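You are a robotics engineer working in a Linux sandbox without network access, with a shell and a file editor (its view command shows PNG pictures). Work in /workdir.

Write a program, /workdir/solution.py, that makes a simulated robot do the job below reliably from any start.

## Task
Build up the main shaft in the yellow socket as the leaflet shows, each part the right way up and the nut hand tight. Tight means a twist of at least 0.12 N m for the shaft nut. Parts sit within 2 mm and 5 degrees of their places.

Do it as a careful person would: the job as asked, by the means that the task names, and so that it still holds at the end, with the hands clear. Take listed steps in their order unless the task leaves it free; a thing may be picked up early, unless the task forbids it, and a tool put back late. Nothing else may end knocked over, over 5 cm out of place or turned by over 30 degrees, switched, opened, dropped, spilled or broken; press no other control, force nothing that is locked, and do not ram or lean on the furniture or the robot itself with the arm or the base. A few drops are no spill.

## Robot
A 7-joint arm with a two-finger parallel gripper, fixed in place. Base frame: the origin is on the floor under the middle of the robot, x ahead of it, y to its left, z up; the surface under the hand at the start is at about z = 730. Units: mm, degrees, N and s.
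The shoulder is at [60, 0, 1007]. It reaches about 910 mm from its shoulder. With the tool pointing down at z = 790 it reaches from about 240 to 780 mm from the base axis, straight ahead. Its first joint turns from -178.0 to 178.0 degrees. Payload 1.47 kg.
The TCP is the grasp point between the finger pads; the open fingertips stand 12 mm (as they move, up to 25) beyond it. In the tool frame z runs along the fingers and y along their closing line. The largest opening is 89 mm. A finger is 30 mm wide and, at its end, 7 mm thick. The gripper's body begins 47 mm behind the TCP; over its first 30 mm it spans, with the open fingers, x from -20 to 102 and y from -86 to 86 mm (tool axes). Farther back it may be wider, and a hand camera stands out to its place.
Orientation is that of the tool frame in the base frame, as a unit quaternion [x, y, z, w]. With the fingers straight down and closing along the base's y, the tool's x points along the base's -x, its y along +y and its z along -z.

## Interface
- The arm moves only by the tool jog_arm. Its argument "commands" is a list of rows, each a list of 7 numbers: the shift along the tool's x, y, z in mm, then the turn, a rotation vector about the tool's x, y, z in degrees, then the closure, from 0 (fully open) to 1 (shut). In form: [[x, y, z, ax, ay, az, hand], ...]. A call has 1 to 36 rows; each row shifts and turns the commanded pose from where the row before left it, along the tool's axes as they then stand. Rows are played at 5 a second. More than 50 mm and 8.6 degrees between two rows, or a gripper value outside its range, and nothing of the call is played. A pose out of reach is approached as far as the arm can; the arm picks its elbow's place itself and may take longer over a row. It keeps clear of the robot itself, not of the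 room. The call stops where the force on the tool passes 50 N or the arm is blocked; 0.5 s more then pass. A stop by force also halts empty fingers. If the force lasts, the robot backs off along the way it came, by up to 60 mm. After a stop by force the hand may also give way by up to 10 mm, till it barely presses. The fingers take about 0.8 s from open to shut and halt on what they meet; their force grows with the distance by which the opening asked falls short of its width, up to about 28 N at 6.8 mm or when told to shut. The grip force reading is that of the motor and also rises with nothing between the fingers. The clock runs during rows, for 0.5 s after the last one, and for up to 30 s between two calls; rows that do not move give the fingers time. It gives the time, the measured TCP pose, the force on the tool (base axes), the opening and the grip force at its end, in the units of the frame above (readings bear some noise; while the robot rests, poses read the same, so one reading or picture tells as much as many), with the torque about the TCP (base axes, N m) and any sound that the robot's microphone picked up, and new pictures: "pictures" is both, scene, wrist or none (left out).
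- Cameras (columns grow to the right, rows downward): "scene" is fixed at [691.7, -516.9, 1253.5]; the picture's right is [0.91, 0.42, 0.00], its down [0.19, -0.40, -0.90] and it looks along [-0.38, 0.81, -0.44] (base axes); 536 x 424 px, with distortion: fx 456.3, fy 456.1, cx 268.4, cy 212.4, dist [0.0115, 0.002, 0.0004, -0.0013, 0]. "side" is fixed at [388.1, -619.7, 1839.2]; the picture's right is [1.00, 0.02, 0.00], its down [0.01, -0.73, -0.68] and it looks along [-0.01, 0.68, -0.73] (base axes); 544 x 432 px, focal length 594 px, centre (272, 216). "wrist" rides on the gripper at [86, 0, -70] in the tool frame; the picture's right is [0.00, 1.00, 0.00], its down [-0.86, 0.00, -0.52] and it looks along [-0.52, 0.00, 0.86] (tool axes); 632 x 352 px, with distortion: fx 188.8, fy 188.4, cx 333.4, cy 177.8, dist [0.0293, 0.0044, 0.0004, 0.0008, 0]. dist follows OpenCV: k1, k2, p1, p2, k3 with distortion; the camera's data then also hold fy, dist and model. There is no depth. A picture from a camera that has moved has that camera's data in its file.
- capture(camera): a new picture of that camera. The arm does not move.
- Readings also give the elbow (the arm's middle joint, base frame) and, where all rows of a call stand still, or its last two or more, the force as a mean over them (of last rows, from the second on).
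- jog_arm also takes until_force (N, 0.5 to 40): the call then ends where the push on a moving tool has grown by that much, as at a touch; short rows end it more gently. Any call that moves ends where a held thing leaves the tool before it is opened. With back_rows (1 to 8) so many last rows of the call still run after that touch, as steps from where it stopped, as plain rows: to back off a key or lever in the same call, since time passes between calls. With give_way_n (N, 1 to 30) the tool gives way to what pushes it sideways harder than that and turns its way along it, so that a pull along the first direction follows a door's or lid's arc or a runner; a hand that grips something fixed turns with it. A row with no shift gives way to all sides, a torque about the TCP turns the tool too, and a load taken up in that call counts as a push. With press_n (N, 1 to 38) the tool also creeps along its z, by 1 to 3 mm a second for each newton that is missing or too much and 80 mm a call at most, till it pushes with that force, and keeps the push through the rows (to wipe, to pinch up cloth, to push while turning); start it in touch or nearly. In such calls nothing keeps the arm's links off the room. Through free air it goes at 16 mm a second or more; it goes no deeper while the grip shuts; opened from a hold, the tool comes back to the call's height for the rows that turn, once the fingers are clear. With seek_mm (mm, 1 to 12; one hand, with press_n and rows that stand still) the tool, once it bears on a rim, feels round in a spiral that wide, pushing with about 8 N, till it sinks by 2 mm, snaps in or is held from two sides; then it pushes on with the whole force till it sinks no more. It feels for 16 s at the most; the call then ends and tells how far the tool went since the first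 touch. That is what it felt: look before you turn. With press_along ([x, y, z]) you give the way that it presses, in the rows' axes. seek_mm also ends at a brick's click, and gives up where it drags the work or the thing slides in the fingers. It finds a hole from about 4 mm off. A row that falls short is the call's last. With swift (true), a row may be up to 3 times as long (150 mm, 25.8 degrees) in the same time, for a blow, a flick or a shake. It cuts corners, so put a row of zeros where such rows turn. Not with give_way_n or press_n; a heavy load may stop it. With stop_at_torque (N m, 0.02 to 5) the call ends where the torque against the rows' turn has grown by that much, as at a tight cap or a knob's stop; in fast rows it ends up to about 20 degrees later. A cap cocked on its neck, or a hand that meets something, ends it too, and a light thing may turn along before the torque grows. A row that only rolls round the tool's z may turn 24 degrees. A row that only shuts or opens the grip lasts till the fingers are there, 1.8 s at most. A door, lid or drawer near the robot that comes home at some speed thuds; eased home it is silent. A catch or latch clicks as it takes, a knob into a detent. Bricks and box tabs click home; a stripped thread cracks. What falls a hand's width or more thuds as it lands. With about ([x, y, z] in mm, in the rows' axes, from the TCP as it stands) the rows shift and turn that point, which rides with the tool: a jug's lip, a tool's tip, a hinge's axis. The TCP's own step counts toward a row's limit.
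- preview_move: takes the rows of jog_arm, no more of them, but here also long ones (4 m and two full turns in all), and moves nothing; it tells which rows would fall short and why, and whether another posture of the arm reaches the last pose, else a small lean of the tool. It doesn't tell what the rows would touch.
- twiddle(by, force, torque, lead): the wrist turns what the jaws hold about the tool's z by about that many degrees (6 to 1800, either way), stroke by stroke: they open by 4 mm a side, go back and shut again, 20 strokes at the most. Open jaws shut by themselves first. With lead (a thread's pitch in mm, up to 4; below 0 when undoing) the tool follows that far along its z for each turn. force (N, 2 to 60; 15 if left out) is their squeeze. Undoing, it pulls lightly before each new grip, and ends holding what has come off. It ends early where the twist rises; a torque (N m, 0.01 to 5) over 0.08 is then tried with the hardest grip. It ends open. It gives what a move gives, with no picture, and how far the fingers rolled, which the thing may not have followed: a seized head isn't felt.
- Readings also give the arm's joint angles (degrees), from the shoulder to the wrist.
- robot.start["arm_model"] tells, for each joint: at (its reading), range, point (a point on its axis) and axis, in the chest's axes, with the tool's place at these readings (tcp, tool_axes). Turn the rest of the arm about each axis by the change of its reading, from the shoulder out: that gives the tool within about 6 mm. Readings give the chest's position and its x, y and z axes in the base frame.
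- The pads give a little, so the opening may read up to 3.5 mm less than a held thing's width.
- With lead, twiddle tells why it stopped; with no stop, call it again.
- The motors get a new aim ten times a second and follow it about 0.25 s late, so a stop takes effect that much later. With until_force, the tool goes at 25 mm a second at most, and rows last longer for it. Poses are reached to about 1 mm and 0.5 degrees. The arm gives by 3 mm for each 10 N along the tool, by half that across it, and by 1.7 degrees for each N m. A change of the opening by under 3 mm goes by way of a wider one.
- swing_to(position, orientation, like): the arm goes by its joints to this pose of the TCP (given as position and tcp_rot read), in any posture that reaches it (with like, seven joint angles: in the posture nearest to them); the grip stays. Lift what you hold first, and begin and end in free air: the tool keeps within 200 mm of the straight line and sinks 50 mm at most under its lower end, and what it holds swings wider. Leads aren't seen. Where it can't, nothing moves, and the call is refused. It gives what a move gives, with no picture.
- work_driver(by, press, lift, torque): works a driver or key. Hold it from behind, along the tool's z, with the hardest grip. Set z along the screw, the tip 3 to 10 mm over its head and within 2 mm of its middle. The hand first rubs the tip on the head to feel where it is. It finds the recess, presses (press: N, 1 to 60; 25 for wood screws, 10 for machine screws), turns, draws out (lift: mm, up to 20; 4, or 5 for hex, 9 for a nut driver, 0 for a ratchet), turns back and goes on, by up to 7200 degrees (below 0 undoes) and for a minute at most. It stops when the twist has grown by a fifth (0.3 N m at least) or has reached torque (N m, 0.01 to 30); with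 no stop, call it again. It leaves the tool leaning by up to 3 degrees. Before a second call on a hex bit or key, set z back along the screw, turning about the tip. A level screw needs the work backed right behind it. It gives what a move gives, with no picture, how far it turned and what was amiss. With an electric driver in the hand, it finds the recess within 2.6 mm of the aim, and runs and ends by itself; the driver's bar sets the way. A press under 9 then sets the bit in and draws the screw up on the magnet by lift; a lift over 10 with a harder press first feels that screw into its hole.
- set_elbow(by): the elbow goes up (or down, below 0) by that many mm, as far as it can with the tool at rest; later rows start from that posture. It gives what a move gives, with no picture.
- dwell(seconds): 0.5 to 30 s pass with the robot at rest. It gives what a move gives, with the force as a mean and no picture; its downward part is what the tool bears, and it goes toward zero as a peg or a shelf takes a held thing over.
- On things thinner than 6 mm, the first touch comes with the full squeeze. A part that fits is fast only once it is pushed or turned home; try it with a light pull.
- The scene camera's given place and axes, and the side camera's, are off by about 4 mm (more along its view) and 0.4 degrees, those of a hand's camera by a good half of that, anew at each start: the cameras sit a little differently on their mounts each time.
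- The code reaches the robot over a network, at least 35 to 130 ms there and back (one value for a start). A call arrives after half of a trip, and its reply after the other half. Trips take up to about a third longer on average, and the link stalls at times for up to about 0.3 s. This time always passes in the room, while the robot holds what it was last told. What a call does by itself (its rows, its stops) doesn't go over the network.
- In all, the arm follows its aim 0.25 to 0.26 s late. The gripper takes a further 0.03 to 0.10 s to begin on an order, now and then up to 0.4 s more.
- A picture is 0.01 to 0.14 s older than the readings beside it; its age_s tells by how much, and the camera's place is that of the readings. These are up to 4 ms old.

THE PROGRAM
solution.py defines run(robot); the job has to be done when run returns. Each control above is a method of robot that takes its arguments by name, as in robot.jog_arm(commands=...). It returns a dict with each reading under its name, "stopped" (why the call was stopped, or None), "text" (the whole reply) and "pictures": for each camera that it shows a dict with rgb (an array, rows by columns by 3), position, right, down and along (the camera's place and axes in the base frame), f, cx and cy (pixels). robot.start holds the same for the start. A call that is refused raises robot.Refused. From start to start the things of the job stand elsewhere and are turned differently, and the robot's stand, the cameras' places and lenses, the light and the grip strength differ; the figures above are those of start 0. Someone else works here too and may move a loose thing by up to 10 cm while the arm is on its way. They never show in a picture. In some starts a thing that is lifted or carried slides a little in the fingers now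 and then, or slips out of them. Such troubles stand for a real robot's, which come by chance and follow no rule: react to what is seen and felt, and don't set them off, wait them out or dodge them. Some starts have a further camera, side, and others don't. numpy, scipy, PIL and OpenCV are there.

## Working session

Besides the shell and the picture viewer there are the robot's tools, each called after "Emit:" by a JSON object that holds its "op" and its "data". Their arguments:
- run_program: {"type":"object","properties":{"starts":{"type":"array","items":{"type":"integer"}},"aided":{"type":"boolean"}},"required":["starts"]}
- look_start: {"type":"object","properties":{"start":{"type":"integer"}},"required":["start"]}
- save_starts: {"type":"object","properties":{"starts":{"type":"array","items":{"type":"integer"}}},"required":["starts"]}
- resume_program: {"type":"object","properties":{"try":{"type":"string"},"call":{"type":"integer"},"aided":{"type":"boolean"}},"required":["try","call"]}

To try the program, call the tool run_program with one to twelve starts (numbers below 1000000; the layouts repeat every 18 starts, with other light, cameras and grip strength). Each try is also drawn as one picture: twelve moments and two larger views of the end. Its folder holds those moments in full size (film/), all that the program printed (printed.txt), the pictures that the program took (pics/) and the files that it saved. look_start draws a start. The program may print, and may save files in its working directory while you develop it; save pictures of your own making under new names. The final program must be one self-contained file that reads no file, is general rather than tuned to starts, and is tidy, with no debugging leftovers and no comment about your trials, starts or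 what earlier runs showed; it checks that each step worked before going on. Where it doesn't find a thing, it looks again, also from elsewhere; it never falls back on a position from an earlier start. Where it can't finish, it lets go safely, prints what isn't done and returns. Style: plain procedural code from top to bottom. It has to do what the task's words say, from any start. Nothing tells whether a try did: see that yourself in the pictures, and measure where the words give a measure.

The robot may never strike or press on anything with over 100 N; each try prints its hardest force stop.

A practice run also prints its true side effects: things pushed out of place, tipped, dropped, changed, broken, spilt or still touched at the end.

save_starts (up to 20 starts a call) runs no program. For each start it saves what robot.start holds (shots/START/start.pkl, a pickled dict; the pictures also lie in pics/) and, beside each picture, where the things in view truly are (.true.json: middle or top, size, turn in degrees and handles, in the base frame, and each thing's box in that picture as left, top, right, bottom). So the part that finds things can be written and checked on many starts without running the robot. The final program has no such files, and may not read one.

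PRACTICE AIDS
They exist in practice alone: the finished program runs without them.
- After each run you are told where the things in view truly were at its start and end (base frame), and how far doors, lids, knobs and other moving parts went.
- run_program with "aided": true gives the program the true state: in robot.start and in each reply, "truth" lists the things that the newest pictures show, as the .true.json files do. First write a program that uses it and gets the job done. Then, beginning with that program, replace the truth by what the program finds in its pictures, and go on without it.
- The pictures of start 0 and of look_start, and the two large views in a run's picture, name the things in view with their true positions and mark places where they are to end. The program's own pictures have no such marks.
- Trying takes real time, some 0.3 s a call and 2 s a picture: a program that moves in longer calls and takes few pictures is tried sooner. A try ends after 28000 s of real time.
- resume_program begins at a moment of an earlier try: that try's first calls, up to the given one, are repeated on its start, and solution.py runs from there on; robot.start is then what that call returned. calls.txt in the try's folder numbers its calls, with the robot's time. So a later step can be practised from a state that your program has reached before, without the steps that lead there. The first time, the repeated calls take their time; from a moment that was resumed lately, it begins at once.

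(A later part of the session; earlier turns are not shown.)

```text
truly, at the end (base frame, mm): bronze thrust washer middle [458.0, 50.0, 782.0], turned -88.0 degrees; needle bearing middle [458.0, 50.0, 796.0], turned 134.0 degrees; large dog gear middle [458.0, 50.0, 795.0], turned 171.0 degrees; brass synchro ring middle [459.0, 54.0, 809.0], turned -89.0 degrees; synchro hub middle [458.0, 50.0, 821.0], turned -135.0 degrees; shift sleeve middle [458.0, 50.0, 820.0], turned -107.0 degrees; brass synchro ring middle [458.0, 50.0, 832.0], turned -90.0 degrees; needle bearing middle [458.0, 50.0, 840.0], turned -31.0 degrees; small dog gear middle [458.0, 50.0, 840.0], turned -78.0 degrees; black distance collar middle [458.0, 50.0, 856.0], turned -9.0 degrees; large plain gear middle [458.0, 50.0, 867.0], turned -30.0 degrees; small plain gear middle [458.0, 50.0, 879.0], turned -172.0 degrees; small taper bearing middle [458.0, 50.0, 893.0], turned 120.0 degrees; steel washer middle [458.0, 50.0, 902.0], turned -90.0 degrees; shaft nut middle [447.0, -96.0, 736.0], turned 128.0 degrees; main shaft middle [458.0, 50.0, 826.0], turned -90.0 degrees
erit': 13.99, 'room': 100.0, 'heading': 140.0, 'lean': 0, 'offset': 0, 'gap': 57.4}
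  look large gear [-0.15, -0.2] 0.94 at [332.56, -210.25, 736.34]
  grip large gear 45.8 err [0.04, 0.3, -0.31] mid [0.12, -0.18, 18.96] F [0.8, -1.0, -0.6] q [-15.3, 4.8, -21.5, 154.6, 5.2, 21.3, -1.7]
  inhand0 -0.2 6.0 0.65
  inhand1 -0.4 4.0 0.51 45.8
  lower large gear bottom 131.7 goal 124.0 e0 [0.13, -0.48] e [-0.27, -0.48] F [-0.6, -0.6, 1.4] 45.8 stopped in row 16: the force on the tool changed by as much as was asked; the commanded pose now lies on the row's line, as far along as the tool got
PART 13 small gear clock 341.4
  plan {'merit': 13.98, 'room': 100.0, 'heading': 150.0, 'lean': 0, 'offset': 0, 'gap': 47.6}
  look small gear [-1.2, 0.65] 0.95 at [480.61, -273.86, 736.34]
  grip small gear 35.6 err [-0.14, -0.22, -0.77] mid [-0.2, 0.17, 20.66] F [0.0, 0.1, 0.2] q [-20.7, 26.2, -12.2, 121.2, 9.3, 33.4, -9.3]
  inhand0 -0.0 6.0 0.55
  inhand1 2.6 -26.0 0.39 35.6
  lower small gear bottom 147.8 goal 136.0 e0 [-0.03, 0.19] e [0.46, -0.45] F [0.0, -0.6, 0.1] 35.6 stopped in row 13: the force on the tool changed by as much as was asked; the commanded pose now lies on the row's line, as far along as the tool got
PART 14 taper bearing clock 359.7
  plan {'merit': 13.99, 'room': 99.93, 'heading': 160.0, 'lean': 0, 'offset': 0, 'gap': 53.0}
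  look taper bearing [0.85, 0.5] 0.99 at [316.43, -89.08, 737.84]
  grip taper bearing 41.2 err [0.34, -0.42, 0.17] mid [-0.34, 0.42, 17.36] F [0.8, 0.3, -1.0] q [-6.0, -7.2, -14.8, 169.0, -5.8, 18.1, 4.7]
  inhand0 -0.4 2.0 0.74
  inhand1 -0.6 -4.0 0.68 41.2
  lower taper bearing bottom 156.1 goal 148.0 e0 [-0.12, 0.17] e [-0.22, -0.23] F [0.1, 0.1, 0.6] 41.2 stopped in row 11: the force on the tool changed by as much as was asked; the commanded pose now lies on the row's line, as far along as the tool got
PART 15 steel washer clock 376.7
  plan {'merit': 11.24, 'room': 13.0, 'heading': 140.0, 'lean': 0, 'offset': 0, 'gap': 39.0}
  look steel washer [2.0, -0.3] 0.57 at [532.88, -74.09, 746.34]
  grip steel washer 27.5 err [-0.3, -0.39, 1.02] mid [0.27, 1.4, 19.66] F [-1.4, -2.4, 0.4] q [-6.6, 21.3, -2.2, 126.5, 1.6, 32.5, 29.9]
  inhand0 -1.8 -20.0 0.55
  inhand1 -0.4 -2.0 0.6 27.5
  lower steel washer bottom 174.7 goal 163.0 e0 [0.71, -0.54] e [0.31, -0.14] F [-0.6, -1.1, 0.8] 27.5 stopped in row 6: the force on the tool changed by as much as was asked; the commanded pose now lies on the row's line, as far along as the tool got

start 11: the program ran to its end; ended at 543 s after 180 calls; force stops 0; side effects: none; picture: runs/017_start11/film.png
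truly, at the start (base frame, mm): 
truly, at the end (base frame, mm): bronze thrust washer middle [501.0, 289.0, 782.0], turned -48.0 degrees; needle bearing middle [501.0, 288.0, 833.0], turned 156.0 degrees; large dog gear middle [501.0, 288.0, 795.0], turned 78.0 degrees; brass synchro ring middle [501.0, 288.0, 803.0], turned -47.0 degrees; synchro hub middle [501.0, 288.0, 814.0], turned 72.0 degrees; shift sleeve middle [500.0, 288.0, 814.0], turned 55.0 degrees; brass synchro ring middle [501.0, 288.0, 825.0], turned -49.0 degrees; needle bearing middle [500.0, 288.0, 796.0], turned -48.0 degrees; small dog gear middle [501.0, 288.0, 833.0], turned -61.0 degrees; black distance collar middle [501.0, 288.0, 849.0], turned 177.0 degrees; large plain gear middle [501.0, 288.0, 860.0], turned -125.0 degrees; small plain gear middle [501.0, 289.0, 872.0], turned -112.0 degrees; small taper bearing middle [501.0, 288.0, 886.0], turned -124.0 degrees; steel washer middle [501.0, 288.0, 895.0], turned -47.0 degrees; shaft nut middle [501.0, 288.0, 905.0], turned -52.0 degrees; main shaft middle [501.0, 288.0, 826.0], turned -47.0 degrees
t [692.17, 118.47, 737.74]
  grip taper bearing 41.9 err [0.93, -0.48, 0.27] mid [-1.05, 0.56, 17.56] F [-0.3, 0.4, -0.1] q [5.8, 49.0, 6.6, 80.8, -6.5, 50.6, 4.3]
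  inhand0 0.4 4.0 0.79
  inhand1 -0.0 -4.0 0.61 41.9
  lower taper bearing bottom 148.0 goal 148.0 e0 [0.06, -0.06] e [-0.04, -0.76] F [-1.1, -0.1, 0.9] 41.9 stopped in row 12: the force on the tool changed by as much as was asked; the commanded pose now lies on the row's line, as far along as the tool got
PART 15 steel washer clock 354.9
  plan {'merit': 11.33, 'room': 12.07, 'heading': 200.0, 'lean': 0, 'offset': 0, 'gap': 39.0}
  look steel washer [0.35, 1.15] 0.69 at [641.38, 253.34, 746.24]
  grip steel washer 27.5 err [0.11, -0.24, -0.28] mid [-0.06, 0.2, 20.56] F [0.1, 0.2, 1.1] q [15.9, 46.2, 10.1, 84.2, -9.5, 50.6, 9.0]
  inhand0 -1.2 -18.0 0.69
  inhand1 -0.2 0.0 0.63 27.5
  lower steel washer bottom 165.9 goal 163.0 e0 [-0.05, -0.34] e [-0.35, -0.14] F [0.1, -1.2, 0.9] 27.5 stopped in row 8: the force on the tool changed by as much as was asked; the commanded pose now lies on the row's line, as far along as the tool got
PART 16 nut clock 370.8
  plan {'merit': 11.44, 'room': 17.25, 'heading': 220.0, 'lean': 0, 'offset': 0, 'gap': 36.2}
  look nut [-0.35, 1.0] 1.12 at [591.5, 222.15, 736.49]
  grip nut 23.9 err [0.72, -0.24, 0.45] mid [-0.61, 0.21, 19.41] F [0.3, -0.3, 0.5] q [13.3, 37.3, 10.6, 102.1, -9.7, 41.4, -11.0]
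  inhand0 -0.6 0.0 0.97
  inhand1 -1.2 0.0 0.88 23.9
  lower nut bottom 177.5 goal 166.0 e0 [0.5, -1.04] e [0.3, -0.54] F [0.2, 0.2, 0.6] 23.9 stopped in row 5: the force on the tool changed by as much as was asked; the commanded pose now lies on the row's line, as far along as the tool got
  twiddle [-0.15, -0.37, 200.26] clock: 444.1 / wrist_force: [-0.1, 0.5, -0.5] / moment: [-0.02, 0.0, -0.03] / finger_gap: 37.5 / joint angles: [26.5, 12.2, 7.3, 108.2, -2.0, 59.0, 94.6] / fingers rolled: 1000.0 / strokes: 7
  twiddle [-0.25, -0.17, 196.06] clock: 504.0 / wrist_force: [-0.2, 0.2, -1.1] / moment: [-0.01, 0.02, -0.01] / finger_gap: 37.5 / joint angles: [31.8, 12.6, 2.0, 108.3, -1.5, 58.8, 155.0] / fingers rolled: 960.0 / strokes: 6
  twiddle [0.25, -0.27, 195.96] clock: 536.3 / wrist_force: [0.2, -0.7, 0.5] / moment: [-0.01, -0.02, 0.01] / finger_gap: 37.5 / joint angles: [18.1, 13.3, 16.6, 107.9, -4.9, 59.3, 0.7] / fingers rolled: 183.0 / strokes: 4 / stopped: the twist at the wrist rose to the torque asked for
DONE 537.0 [33.6, 15.1, 23.1, 107.3, -59.9, 82.8, -56.7]

start 13: the program ran to its end; ended at 599 s after 197 calls; force stops 0; side effects: none; picture: runs/017_start13/film.png
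truly, at the start (base frame, mm): 
truly, at the end (base frame, mm): bronze thrust washer middle [359.0, 359.0, 782.0], turned -45.0 degrees; needle bearing middle [359.0, 359.0, 796.0], turned 45.0 degrees; large dog gear middle [359.0, 360.0, 795.0], turned 8.0 degrees; brass synchro ring middle [359.0, 359.0, 803.0], turned -49.0 degrees; synchro hub middle [359.0, 359.0, 814.0], turned -168.0 degrees; shift sleeve middle [359.0, 359.0, 814.0], turned -131.0 degrees; brass synchro ring middle [359.0, 359.0, 825.0], turned -48.0 degrees; needle bearing middle [359.0, 359.0, 833.0], turned -137.0 degrees; small dog gear middle [359.0, 359.0, 833.0], turned -23.0 degrees; black distance collar middle [359.0, 359.0, 849.0], turned -37.0 degrees; large plain gear middle [359.0, 359.0, 860.0], turned 59.0 degrees; small plain gear middle [359.0, 359.0, 872.0], turned 87.0 degrees; small taper bearing middle [359.0, 359.0, 886.0], turned -171.0 degrees; steel washer middle [359.0, 359.0, 895.0], turned -46.0 degrees; shaft nut middle [359.0, 359.0, 905.0], turned -83.0 degrees; main shaft middle [359.0, 359.0, 826.0], turned -47.0 degrees
 1.7, 37.4, 52.5]
  inhand0 -0.0 2.0 0.64
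  inhand1 -0.6 -2.0 0.65 41.3
  lower taper bearing bottom 148.3 goal 148.0 e0 [0.14, 0.08] e [0.04, -0.02] F [-0.7, -0.6, 0.2] 41.3 stopped in row 12: the force on the tool changed by as much as was asked; the commanded pose now lies on the row's line, as far along as the tool got
PART 15 steel washer clock 404.4
  plan {'merit': 11.26, 'room': 11.38, 'heading': 200.0, 'lean': 0, 'offset': 0, 'gap': 39.0}
  look steel washer [-1.5, 2.0] 0.7 at [499.34, 325.3, 746.24]
  grip steel washer 27.9 err [-0.09, 0.71, -0.78] mid [0.12, -0.21, 20.96] F [-0.1, -1.1, -0.2] q [37.0, 30.8, -0.5, 110.2, 0.1, 39.0, 16.6]
  inhand0 -1.0 -16.0 0.61
  inhand1 -0.8 0.0 0.55 27.9
  lower steel washer bottom 165.2 goal 163.0 e0 [0.17, 0.54] e [0.68, 0.2] F [-0.5, -0.6, 0.3] 27.9 stopped in row 8: the force on the tool changed by as much as was asked; the commanded pose now lies on the row's line, as far along as the tool got
PART 16 nut clock 420.5
  plan {'merit': 11.3, 'room': 23.23, 'heading': 130.0, 'lean': 0, 'offset': 0, 'gap': 36.2}
  look nut [0.65, 1.85] 1.16 at [527.85, 265.67, 736.49]
  plan {'merit': 9.51, 'room': 20.14, 'heading': 149.71, 'lean': 0, 'offset': -6, 'gap': 36.2}
  look nut [-0.85, -0.8] 1.17 at [527.0, 264.87, 736.49]
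  grip nut 23.9 err [-0.24, -0.04, 0.15] mid [-5.67, 0.06, 19.93] F [-0.8, 0.7, 0.5] q [30.0, 31.1, -1.1, 112.0, 1.3, 36.8, 58.4]
  inhand0 -0.8 2.0 0.88
  inhand1 -0.8 2.0 0.69 23.9
  lower nut bottom 177.41 goal 166.0 e0 [-0.14, -0.37] e [-0.54, -0.67] F [-0.4, -0.9, 0.6] 23.9 stopped in row 5: the force on the tool changed by as much as was asked; the commanded pose now lies on the row's line, as far along as the tool got
  twiddle [0.77, -0.76, 199.66] clock: 499.9 / wrist_force: [0.4, 0.7, 0.0] / moment: [0.0, 0.01, -0.01] / finger_gap: 36.5 / joint angles: [30.8, 2.1, 19.5, 120.9, -0.7, 57.3, 141.8] / fingers rolled: 1000.0 / strokes: 7
  twiddle [0.57, -0.66, 195.46] clock: 559.4 / wrist_force: [0.2, 0.1, 0.0] / moment: [0.03, 0.01, -0.02] / finger_gap: 36.5 / joint angles: [29.0, 2.4, 21.1, 121.4, 0.1, 56.6, 151.3] / fingers rolled: 910.0 / strokes: 6
  twiddle [0.97, -0.66, 195.36] clock: 592.9 / wrist_force: [0.5, 0.3, -1.2] / moment: [0.0, -0.01, 0.03] / finger_gap: 36.5 / joint angles: [25.2, 2.7, 24.9, 121.1, -0.4, 56.8, -15.1] / fingers rolled: 234.0 / strokes: 4 / stopped: the twist at the wrist rose to the torque asked for
DONE 593.7 [45.1, 17.7, 32.0, 104.0, -52.5, 98.4, -45.9]

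start 14: the program ran to its end; ended at 402 s after 168 calls; force stops 0; side effects: none; picture: runs/017_start14/film.png
truly, at the start (base frame, mm): 
truly, at the end (base frame, mm): bronze thrust washer middle [359.0, 359.0, 782.0], turned -51.0 degrees; needle bearing middle [359.0, 359.0, 833.0], turned 105.0 degrees; large dog gear middle [359.0, 359.0, 795.0], turned -99.0 degrees; brass synchro ring middle [359.0, 359.0, 803.0], turned -47.0 degrees; synchro hub middle [359.0, 359.0, 814.0], turned 75.0 degrees; shift sleeve middle [359.0, 359.0, 814.0], turned 154.0 degrees; brass synchro ring middle [359.0, 359.0, 825.0], turned -47.0 degrees; needle bearing middle [359.0, 359.0, 796.0], turned 148.0 degrees; small dog gear middle [359.0, 359.0, 833.0], turned -38.0 degrees; black distance collar middle [359.0, 359.0, 849.0], turned -79.0 degrees; large plain gear middle [360.0, 359.0, 860.0], turned -47.0 degrees; small plain gear middle [264.0, 279.0, 736.0], turned 87.0 degrees; small taper bearing middle [403.0, 428.0, 737.0], turned 88.0 degrees; steel washer middle [501.0, 324.0, 746.0], turned -45.0 degrees; shaft nut middle [507.0, 216.0, 736.0], turned 154.0 degrees; main shaft middle [359.0, 359.0, 826.0], turned -45.0 degrees
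 -0.3] 26.5 None
PART 10 small dog gear clock 258.2
  plan {'merit': 13.55, 'room': 85.97, 'heading': 180.0, 'lean': 0, 'offset': 0, 'gap': 62.0}
  look small dog gear [-0.15, 1.2] 0.9 at [439.76, 190.11, 742.04]
  grip small dog gear 50.0 err [0.14, -0.29, -0.58] mid [-0.04, 0.37, 12.46] F [0.1, -0.2, -0.3] q [25.2, 15.6, 1.3, 138.4, -1.0, 26.0, 27.4]
  inhand0 1.4 4.0 0.65
  inhand1 0.6 4.0 0.51 50.0
  lower small dog gear bottom 116.8 goal 116.84 e0 [-0.74, 0.07] e [-0.44, -0.13] F [0.2, -0.1, -1.6] 50.0 None
PART 11 collar clock 279.8
  plan {'merit': 12.14, 'room': 56.43, 'heading': 110.0, 'lean': 0, 'offset': 0, 'gap': 42.4}
  look collar [0.3, 1.35] 1.14 at [325.43, 225.78, 734.54]
  grip collar 31.6 err [-0.04, -0.83, 0.33] mid [-0.03, 0.83, 21.16] F [0.0, 0.5, -0.2] q [25.1, 5.2, 14.5, 154.0, -3.4, 20.9, 112.9]
  inhand0 -0.2 -2.0 0.81
  inhand1 -0.2 -4.0 0.88 31.6
  lower collar bottom 115.1 goal 115.74 e0 [0.14, 0.16] e [-0.06, 0.06] F [0.2, 0.9, 0.1] 31.6 None
PART 12 large gear clock 299.6
  plan {'merit': 13.99, 'room': 100.0, 'heading': 200.0, 'lean': 0, 'offset': 0, 'gap': 57.4}
  look large gear [0.85, 0.0] 0.99 at [370.96, 125.91, 736.04]
  grip large gear 45.1 err [0.5, 0.19, 0.49] mid [-0.37, 0.26, 18.26] F [0.3, 0.5, -0.5] q [26.7, 3.4, -4.5, 156.6, 1.3, 19.9, 0.9]
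  inhand0 -0.2 2.0 0.74
  inhand1 -0.0 4.0 0.38 45.1
  lower large gear bottom 124.2 goal 124.0 e0 [0.0, 0.18] e [0.2, -0.32] F [-0.2, 0.0, -0.7] 45.1 stopped in row 18: the force on the tool changed by as much as was asked; the commanded pose now lies on the row's line, as far along as the tool got
PART 13 small gear clock 320.7
  plan {'merit': 1.55, 'room': 4.04, 'heading': 10.0, 'lean': 0, 'offset': 6, 'gap': 47.6}
  look small gear [-0.3, -0.65] 0.79 at [402.5, 426.47, 736.04]
  grip small gear 41.7 err [-0.16, -0.24, -0.97] mid [5.92, 0.49, 20.26] F [-0.1, -0.2, -0.4] q [33.6, 34.5, 18.5, 108.5, -16.6, 39.8, -128.0]
survey small gear [-14.  78.] 1.09; taper bearing [ -11. -125.] 0.99; nut [206.   3.] 1.08; steel washer [127.  75.] 0.63
  plan {'merit': -1.39, 'room': 2.86, 'heading': 190.0, 'lean': 0, 'offset': -6, 'gap': 47.6}
  look small gear [-1.35, 3.15] 0.67 at [402.1, 427.74, 736.04]
  grip small gear 41.6 err [0.66, -0.31, -0.37] mid [-6.56, 0.34, 19.86] F [-0.8, -0.3, 0.1] q [70.1, 35.2, -20.7, 108.1, 18.6, 39.9, 28.6]
survey taper bearing [-16.  79.] 1.00; small gear [ -11. -125.] 1.07; nut [206.   4.] 1.09; steel washer [126.  74.] 0.61
not done: small gear

start 17: the program ran to its end; ended at 364 s after 159 calls; force stops 0; side effects: none; picture: runs/017_start17/film.png
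truly, at the start (base frame, mm): 
truly, at the end (base frame, mm): bronze thrust washer middle [466.0, 394.0, 782.0], turned -50.0 degrees; needle bearing middle [465.0, 394.0, 833.0], turned -121.0 degrees; large dog gear middle [465.0, 395.0, 795.0], turned 158.0 degrees; brass synchro ring middle [465.0, 395.0, 803.0], turned -47.0 degrees; synchro hub middle [465.0, 394.0, 814.0], turned 77.0 degrees; shift sleeve middle [465.0, 394.0, 814.0], turned -64.0 degrees; brass synchro ring middle [465.0, 395.0, 825.0], turned -43.0 degrees; needle bearing middle [465.0, 394.0, 796.0], turned -43.0 degrees; small dog gear middle [465.0, 395.0, 833.0], turned -31.0 degrees; black distance collar middle [465.0, 395.0, 849.0], turned -54.0 degrees; large plain gear middle [465.0, 394.0, 860.0], turned 114.0 degrees; small plain gear middle [465.0, 395.0, 872.0], turned 98.0 degrees; small taper bearing middle [465.0, 395.0, 886.0], turned 142.0 degrees; steel washer middle [465.0, 395.0, 895.0], turned -47.0 degrees; shaft nut middle [465.0, 395.0, 914.0], turned 149.0 degrees; main shaft middle [465.0, 395.0, 826.0], turned -45.0 degrees
5] 1.19 at [769.31, 296.68, 735.94]
  grip small gear 35.4 err [0.79, -0.4, -0.61] mid [-6.14, 0.58, 22.99] F [-0.3, -0.1, 0.3] q [26.0, 65.9, -8.8, 54.7, 19.4, 43.7, -28.8]
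  inhand0 -0.8 -30.0 0.57
  inhand1 3.6 -28.0 0.48 35.4
  lower small gear bottom 136.3 goal 136.0 e0 [1.18, 1.61] e [0.38, 0.21] F [-1.0, -0.5, 0.6] 35.4 stopped in row 15: the force on the tool changed by as much as was asked; the commanded pose now lies on the row's line, as far along as the tool got
PART 14 taper bearing clock 310.4
  plan {'merit': 12.14, 'room': 41.03, 'heading': 200.0, 'lean': 0, 'offset': 0, 'gap': 53.0}
  look taper bearing [0.15, 1.3] 0.99 at [425.76, 274.01, 737.44]
  grip taper bearing 41.6 err [0.63, -1.04, 0.57] mid [-0.96, 0.71, 16.85] F [0.3, 0.2, 0.0] q [49.0, 20.3, -11.4, 131.4, 7.7, 28.7, 11.3]
  inhand0 -0.2 4.0 0.66
  inhand1 -0.2 -2.0 0.54 41.6
  lower taper bearing bottom 148.3 goal 148.0 e0 [0.03, 0.89] e [0.83, 0.86] F [0.5, -1.8, 0.5] 41.6 stopped in row 11: the force on the tool changed by as much as was asked; the commanded pose now lies on the row's line, as far along as the tool got
PART 15 steel washer clock 327.6
  plan {'merit': 11.3, 'room': 11.95, 'heading': 200.0, 'lean': 0, 'offset': 0, 'gap': 39.0}
  look steel washer [0.35, 2.15] 0.56 at [607.88, 360.66, 745.94]
  grip steel washer 27.8 err [0.25, -0.06, 0.02] mid [-0.28, 0.01, 20.16] F [-0.4, -0.3, 0.2] q [39.2, 50.5, -8.3, 76.3, 7.8, 53.7, 9.1]
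  inhand0 -0.4 -2.0 0.53
  inhand1 -0.6 -2.0 0.51 27.8
  lower steel washer bottom 166.2 goal 163.0 e0 [0.86, 0.21] e [0.76, -0.09] F [0.8, -0.7, 1.1] 27.8 stopped in row 8: the force on the tool changed by as much as was asked; the commanded pose now lies on the row's line, as far along as the tool got
PART 16 nut clock 344.9
  plan {'merit': 12.02, 'room': 34.07, 'heading': 210.0, 'lean': 0, 'offset': 0, 'gap': 36.2}
  look nut [0.35, 0.85] 1.0 at [516.49, 276.82, 736.19]
  plan {'merit': 12.05, 'room': 41.86, 'heading': 167.82, 'lean': 0, 'offset': 0, 'gap': 36.2}
  look nut [-0.15, 0.0] 1.1 at [516.34, 276.82, 736.19]
  grip nut 24.2 err [-0.83, -0.31, -1.45] mid [1.17, 0.29, 21.31] F [-0.6, -0.9, 2.4] q [40.6, 30.5, -9.7, 113.5, 8.4, 36.6, 37.9]
  inhand0 0.6 -2.0 0.82
  inhand1 -0.2 -2.0 0.72 24.2
  lower nut bottom 183.8 goal 166.0 e0 [0.02, 0.81] e [0.82, 0.71] F [0.7, 0.3, 1.0] 24.2 stopped in row 3: the force on the tool changed by as much as was asked; the commanded pose now lies on the row's line, as far along as the tool got
```

```bash
cd /workdir && ls && wc -l src/*.py && cat build.py && cat src/a_base.py
```

```text
build.py
dev
pics
runs
shots
solution.py
src
start0
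  339 src/a_base.py
  144 src/b_see.py
  117 src/c_survey.py
   82 src/d_job.py
  175 src/e_run.py
   33 src/z_debug.py
  890 total
import re,sys,ast
final='final' in sys.argv
import glob
src=''
for f in sorted(glob.glob('/workdir/src/[a-z]_*.py')):
    if final and 'z_debug' in f: continue
    t=open(f).read()
    t=re.sub(r'^from [a-z]_\w+ import \*\n','',t,flags=re.M)
    src+=t.rstrip('\n')+'\n\n\n'
src=src.rstrip('\n')+'\n'
if final:
    tree=ast.parse(src); drop=set()
    for n in ast.walk(tree):
        if isinstance(n,ast.FunctionDef) and n.name in('note','keep'): drop|=set(range(n.lineno,n.end_lineno+1))
        if isinstance(n,ast.Expr) and isinstance(n.value,ast.Call) and getattr(n.value.func,'id','') in('note','keep'): drop|=set(range(n.lineno,n.end_lineno+1))
    src=''.join(l for k,l in enumerate(src.splitlines(True),1) if k not in drop)
    src=re.sub(r'\n{4,}','\n\n\n',src)
ast.parse(src)
open('/workdir/solution.py','w').write(src)
print(len(src.splitlines()),'lines')
"""Build up the main shaft in the yellow socket, in the order of the leaflet."""
from types import SimpleNamespace

import cv2
import numpy as np
from scipy import ndimage
from scipy.optimize import least_squares, linear_sum_assignment, minimize
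from scipy.spatial.transform import Rotation
from z_debug import *

# Lengths are in mm and angles in degrees. Heights count from the bench top.
BENCH_GUESS = 730.0
SHAFT_TOP = 184.0
PLATE = (55.0, 50.0)            # half length and half depth of the yellow plate
PLATE_TOP = 8.0
RACK_TOP = 5.0
SCREWS = np.array([[44.0, 39.0], [44.0, -39.0], [-44.0, 39.0], [-44.0, -39.0]])
SCREW_HEIGHT = 9.0
OVER_SHAFT = SHAFT_TOP + 45.0   # a TCP height at which hand and part clear the shaft
OVER_ALL = 310.0                # and one at which they clear the leaflet too
HIGH_REACH = 660.0              # from the shoulder, with the hand at those heights
LEAFLET = (420.0, 300.0)
LEAFLET_LEAN = 30.0
FULL_GAP = 88.8
LOOK_BACK = 65.0                # from how far before the grip a part is looked at
WRIST = (76.0, 247.0)           # from the wrist's centre to the TCP, across and along the tool
WRIST_REACH = 649.0
PALM = 47.0
CAMERA = np.array([86.0, 0.0, -70.0])
FREE_ROWS = 198                 # the fingers never reach above this row of a wrist picture
WRIST_RANGE = 160.0
UP = np.array([0.0, 0.0, 1.0])


class GiveUp(Exception):
    """The job cannot be finished."""


# ---------------------------------------------------------------- moving the arm

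def turn(axis, angle):
    return Rotation.from_euler(axis, angle, degrees=True).as_matrix()


def wrap(angle):
    return (angle + 180.0) % 360.0 - 180.0


def hand_axes(heading, lean=0.0):
    """Fingers down, the camera looking along `heading`; `lean` points the fingers that way."""
    return turn('z', heading) @ turn('y', 180.0 - lean)


def heading_of(axes):
    return np.degrees(np.arctan2(-axes[0, 1], axes[1, 1]))


def lean_of(axes):
    return np.degrees(np.arctan2(-axes[2, 0], -axes[2, 2]))


def bearing(st, point):
    return np.degrees(np.arctan2(point[1] - st.shoulder[1], point[0] - st.shoulder[0]))


def fingertip(gap):
    """How far the fingertips stand beyond the TCP: the fingers swing on 55 mm links."""
    return np.sqrt(55.0 ** 2 - (gap / 2 - 9.0) ** 2) - 30.0


def at_height(st, point, height):
    return np.array([point[0], point[1], st.bench + height])


def take_readings(st, reply, restart=False):
    """Keep the readings, and keep our copy of the commanded pose in step with them."""
    st.reply = reply
    st.pos = np.array(reply['position'], float)
    st.axes = Rotation.from_quat(reply['tcp_rot']).as_matrix()
    st.gap = reply['finger_gap']
    if restart:
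        st.aim, st.aim_axes = st.pos.copy(), st.axes
        return
    twist = Rotation.from_matrix(st.axes @ st.aim_axes.T).as_rotvec()
    astray = np.linalg.norm(st.pos - st.aim) > 8.0 or np.linalg.norm(twist) > 0.06
    share = 1.0 if astray or reply['stopped'] else 0.2
    st.aim = st.aim + share * (st.pos - st.aim)
    st.aim_axes = Rotation.from_rotvec(share * twist).as_matrix() @ st.aim_axes


def play(st, rows, end=None, **options):
    """Play rows; True if they all ran. `end` is the pose that they lead to."""
    for first in range(0, len(rows), 36):
        last = first + 36 >= len(rows)
        chosen = options if last else {k: v for k, v in options.items() if k != 'pictures'}
        reply = st.robot.jog_arm(commands=rows[first:first + 36], **chosen)
        if reply['stopped']:
            break
    if end is not None:
        st.aim, st.aim_axes = end
    take_readings(st, reply)
    return not reply['stopped']


def move(st, poses, step=45.0, rest=0, **options):
    """Go through (position, axes) poses in straight lines; True if the hand got to the last."""
    pos, axes, rows = st.aim, st.aim_axes, []
    for goal, goal_axes in poses:
        goal = np.asarray(goal, float)
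        twist = Rotation.from_matrix(axes.T @ goal_axes).as_rotvec(degrees=True)
        count = int(np.ceil(max(np.linalg.norm(goal - pos) / step, np.linalg.norm(twist) / 8.4, 0.5)))
        for _ in range(count):
            rows.append([*(axes.T @ (goal - pos) / count).tolist(), *(twist / count).tolist(), st.closure])
            axes = axes @ Rotation.from_rotvec(twist / count, degrees=True).as_matrix()
        pos = goal
    rows += [[0.0] * 6 + [st.closure]] * rest
    return play(st, rows, (pos, axes), **options) and np.linalg.norm(st.pos - pos) < 8.0


def shift(st, by, **options):
    return move(st, [(st.aim + by, st.aim_axes)], **options)


def set_gap(st, gap):
    """Choose the opening for the rows to come."""
    st.closure = float(np.clip(1.0 - gap / FULL_GAP, 0.0, 1.0))


def work_fingers(st, gap, **options):
    set_gap(st, gap)
    return play(st, [[0.0] * 6 + [st.closure]] * 2, **options)


def raise_elbow(st):
    """The elbow wanders sideways as the hand goes about; bring it back up."""
    if abs(st.reply['joint angles'][2]) > 25.0:
        take_readings(st, st.robot.set_elbow(by=300.0))


def wrist_angle(st, point, heading):
    """The angle that the last joint will have with the hand over `point` at this heading."""
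    carried = wrap(bearing(st, point) - bearing(st, st.aim))
    return wrap(st.reply['joint angles'][6] + carried - heading + heading_of(st.aim_axes))


def way_to(st, point, heading, lean=0.0, start=None):
    """Poses that lead straight to `point`, rolling the way round that the last joint allows."""
    start = st.aim if start is None else start
    start_heading, start_lean = heading_of(st.aim_axes), lean_of(st.aim_axes)
    carried = wrap(bearing(st, point) - bearing(st, st.aim))
    roll = st.reply['joint angles'][6] + carried - wrist_angle(st, point, heading)
    shares = np.linspace(0.0, 1.0, int(abs(roll) // 60) + 2)[1:]
    return [(start + s * (point - start),
             hand_axes(start_heading + s * roll, start_lean + s * (lean - start_lean))) for s in shares]


# ---------------------------------------------------------------- pictures

def calibrated(picture, mount=np.zeros(6)):
    """A picture with its camera's pose, corrected by the error of its mount."""
    left, _, right = np.linalg.svd([picture['right'], picture['down'], picture['along']])
    axes = left @ right
    return SimpleNamespace(
        raw=picture, rgb=np.asarray(picture['rgb'], np.float32),
        pos=np.asarray(picture['position']) + mount[:3] @ axes,
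        axes=Rotation.from_rotvec(mount[3:], degrees=True).as_matrix().T @ axes,
        focal=np.array([picture['f'], picture.get('fy', picture['f'])]),
        centre=np.array([picture['cx'], picture['cy']]),
        dist=np.asarray(picture.get('dist', np.zeros(5))))


def wrist_view(st, fresh=False):
    """The wrist picture of the last reply, or a new one."""
    pictures = {} if fresh else st.reply.get('pictures', {})
    if 'wrist' not in pictures:
        pictures = st.robot.capture(camera='wrist')['pictures']
    return calibrated(pictures['wrist'], st.mount)


def project(view, points):
    seen = (points - view.pos) @ view.axes.T
    depth = np.maximum(seen[..., 2], 1e-3)
    x, y = np.clip(seen[..., 0] / depth, -4, 4), np.clip(seen[..., 1] / depth, -4, 4)
    k1, k2, p1, p2, k3 = view.dist
    r2 = x * x + y * y
    radial = 1 + r2 * (k1 + r2 * (k2 + r2 * k3))
    bent = np.stack([x * radial + 2 * p1 * x * y + p2 * (r2 + 2 * x * x),
                     y * radial + 2 * p2 * x * y + p1 * (r2 + 2 * y * y)], -1)
    return bent * view.focal + view.centre


def sample(view, image, points, rows=None):
    """The image's values at a 2-D array of points in space, and which of them are in view."""
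    pixels = project(view, points).astype(np.float32)
    u, v = pixels[..., 0], pixels[..., 1]
    seen = (u >= 0) & (u <= image.shape[1] - 1) & (v >= 0) & (v <= (rows or image.shape[0] - 1))
    return cv2.remap(image, u, v, cv2.INTER_LINEAR, borderMode=cv2.BORDER_REPLICATE), seen


def level_grid(centre, half, cell, axes=np.eye(3)):
    """A level grid of points round `centre`; columns run along the first axis."""
    a, b = np.meshgrid(np.arange(-half[0], half[0] + 1e-6, cell), np.arange(-half[1], half[1] + 1e-6, cell))
    return centre + a[..., None] * axes[:, 0] + b[..., None] * axes[:, 1]


def tint(rgb):
    """Log ratios of blue to red and of blue to green, which shadows hardly change."""
    logs = np.log(rgb + 8.0)
    return logs[..., 2:] - logs[..., :2]


def disc(radius):
    return cv2.getStructuringElement(cv2.MORPH_ELLIPSE, (2 * radius + 1, 2 * radius + 1))


# ---------------------------------------------------------------- the socket and the camera's mount

def find_plate(view, centre, half, cell, angles):
    """The best match for a yellow plate on a blue mat: (score, centre, direction of its long side)."""
    def mean_over(image, grow):
        size = tuple(int((side + grow) / cell) * 2 + 1 for side in PLATE)
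        return cv2.blur(image, size), size[0] * size[1]

    colour = cv2.GaussianBlur(tint(view.rgb), (0, 0), 0.7)
    yellow = (colour[..., 1] < -0.28) & (colour[..., 0] < colour[..., 1] + 0.15) & (colour[..., 0] > colour[..., 1] - 0.55)
    blue = (colour > 0.02).all(-1)
    marks = np.dstack([yellow, blue]).astype(np.float32)
    best = (-1.0, centre, 0.0)
    for angle in angles:
        grid = level_grid(centre, (half, half), cell, turn('z', angle))
        values, seen = sample(view, marks, grid)
        (inside, _), (near, near_area), (wide, wide_area) = (mean_over(values * seen[..., None], g) for g in (0, 4, 20))
        around = (wide * wide_area - near * near_area) / (wide_area - near_area)
        score = (inside[..., 0] - around[..., 0]) * np.minimum(around[..., 1] * 2.0, 1.0)
        peak = np.unravel_index(score.argmax(), score.shape)
        if score[peak] > best[0]:
            best = (score[peak], grid[peak], angle)
    return best


def spot_socket(st):
    """Roughly find the socket: in the first pictures, else from higher up with the wrist camera."""
    centre = at_height(st, (350.0, 0.0), PLATE_TOP)
    pictures = list(st.robot.start['pictures'].values())
    for direction in (None, 45.0, 0.0, -45.0, 85.0):
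        if direction is not None:
            point = at_height(st, st.shoulder + turn('z', direction)[:, 0] * 340.0, 400.0)
            move(st, way_to(st, point, direction - 180.0), rest=1, pictures='both')
            pictures = list(st.reply['pictures'].values())
        found = [find_plate(calibrated(p), centre, 700, 4.0, range(0, 90, 15)) for p in pictures]
        score, place, _ = max(found, key=lambda f: f[0])
        if score > 0.35:
            return place
    raise GiveUp('the yellow socket was not found')


def find_screws(view, centre, angle):
    """The pixels of those of the plate's screws that show with yellow all round them."""
    found = {}
    for k, screw in enumerate(SCREWS):
        spot = centre + turn('z', angle) @ [*screw, 0.0]
        for reach in (9.0, 7.5, 6.5, 6.5):
            grid = level_grid(spot, (9, 9), 0.25)
            rgb, seen = sample(view, view.rgb, grid)
            yellow = rgb[..., :2].mean(-1) - rgb[..., 2]
            away = np.linalg.norm(grid - spot, axis=-1)
            plain = max(np.percentile(yellow, 70), 1.0)
            weight = np.clip(0.8 - yellow / plain, 0.0, 0.6) * (away < reach) * (yellow > -0.25 * plain) + 1e-9
            spot = (grid * weight[..., None]).sum((0, 1)) / weight.sum()
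        rim = yellow[(away > 6.3) & (away < 7.3)]
        if seen.all() and rim.min() > 0.5 * plain and yellow[away < 2.5].mean() < 0.5 * plain:
            found[k] = project(view, spot)
    return found


def fit_mount(st, sightings, centre, angle, height_known):
    """Fit the camera's mount and the plate's pose to the screws seen; gives the misfit in pixels."""
    def misfit(x):
        screws = x[6:9] + np.c_[SCREWS, np.zeros(4)] @ turn('z', x[9]).T
        out = [x[:3] * 0.03, x[3:6] * 0.1, [(x[8] - centre[2]) * (10.0 if height_known else 0.001)]]
        for picture, pixels in sightings:
            view = calibrated(picture, x[:6])
            out += [project(view, screws[k]) - pixel for k, pixel in pixels.items()]
        return np.concatenate(out)

    fit = least_squares(misfit, np.r_[st.mount, centre, angle], loss='soft_l1', f_scale=0.3)
    st.mount = fit.x[:6]
    return fit.x[6:9], fit.x[9], np.median(abs(fit.fun[7:]))


def measure_socket(st, rough):
    """See the plate from all sides and touch the shaft's tip: this gives the socket's place,
    the bench's height and the error of the wrist camera's mount."""
    set_gap(st, FULL_GAP)
    back = bearing(st, rough) - 180.0
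    nearest = np.clip(wrist_angle(st, rough, heading_of(st.aim_axes)), -140.0, 140.0)
    side = 1.0 if nearest > 0 else -1.0
    rise = [(at_height(st, st.aim, max(OVER_ALL, st.aim[2] - st.bench)), st.aim_axes)]
    move(st, rise + way_to(st, at_height(st, rough, OVER_ALL), back - nearest))
    take_readings(st, st.robot.set_elbow(by=300.0))
    centre, angle, sightings = at_height(st, rough, SCREW_HEIGHT), None, []
    for roll, height, aside in ((140, OVER_ALL, 0), (140, OVER_SHAFT, 0), (50, OVER_SHAFT, 0), (0, OVER_SHAFT, 70),
                                (-50, OVER_SHAFT, 0), (-140, OVER_SHAFT, 0), (-140, OVER_SHAFT, -60)):
        heading = back - side * roll
        point = at_height(st, centre - aside * hand_axes(heading)[:, 0], height)
        move(st, way_to(st, point, heading), rest=1, pictures='wrist')
        view = wrist_view(st)
        if len(sightings) < 2:
            _, centre, angle = find_plate(view, centre, 140, 1.0, np.arange(0, 180, 3.0))
        pixels = find_screws(view, centre, angle)
        if len(pixels) >= 2:
            sightings.append((view.raw, pixels))
            centre, angle, _ = fit_mount(st, sightings, centre, angle, False)
            st.bench = centre[2] - SCREW_HEIGHT
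    if len(sightings) < 4:
        raise GiveUp('the socket could not be measured')

    set_gap(st, 0.0)
    over = at_height(st, centre, SHAFT_TOP + fingertip(0.0) + 14.0)
    move(st, [(at_height(st, centre, OVER_SHAFT + 5.0), st.aim_axes), (over, st.aim_axes)], rest=4)
    if shift(st, -28.0 * UP, step=2.0, until_force=3.0):
        raise GiveUp('no shaft was felt in the socket')
    st.bench = st.pos[2] - fingertip(0.0) - SHAFT_TOP
    shift(st, 22.0 * UP)
    centre, angle, misfit = fit_mount(st, sightings, at_height(st, centre, SCREW_HEIGHT), angle, True)
    if misfit > 0.5:
        raise GiveUp('the wrist camera could not be calibrated')
    st.socket = at_height(st, centre, 0.0)
    st.frame = turn('z', angle)                  # x to the right along the bench, y away from the robot
    if st.frame[:, 1] @ (st.socket - st.shoulder) < 0:
        st.frame = turn('z', angle + 180.0)


def begin(robot):
    st = SimpleNamespace(robot=robot, bench=BENCH_GUESS, mount=np.zeros(6), closure=0.0, leaflet=None,
                         items=[], done=0,
                         shoulder=np.array(robot.start['arm_model']['point'][0]) + robot.start['chest position'])
    take_readings(st, robot.start, restart=True)
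    return st
```

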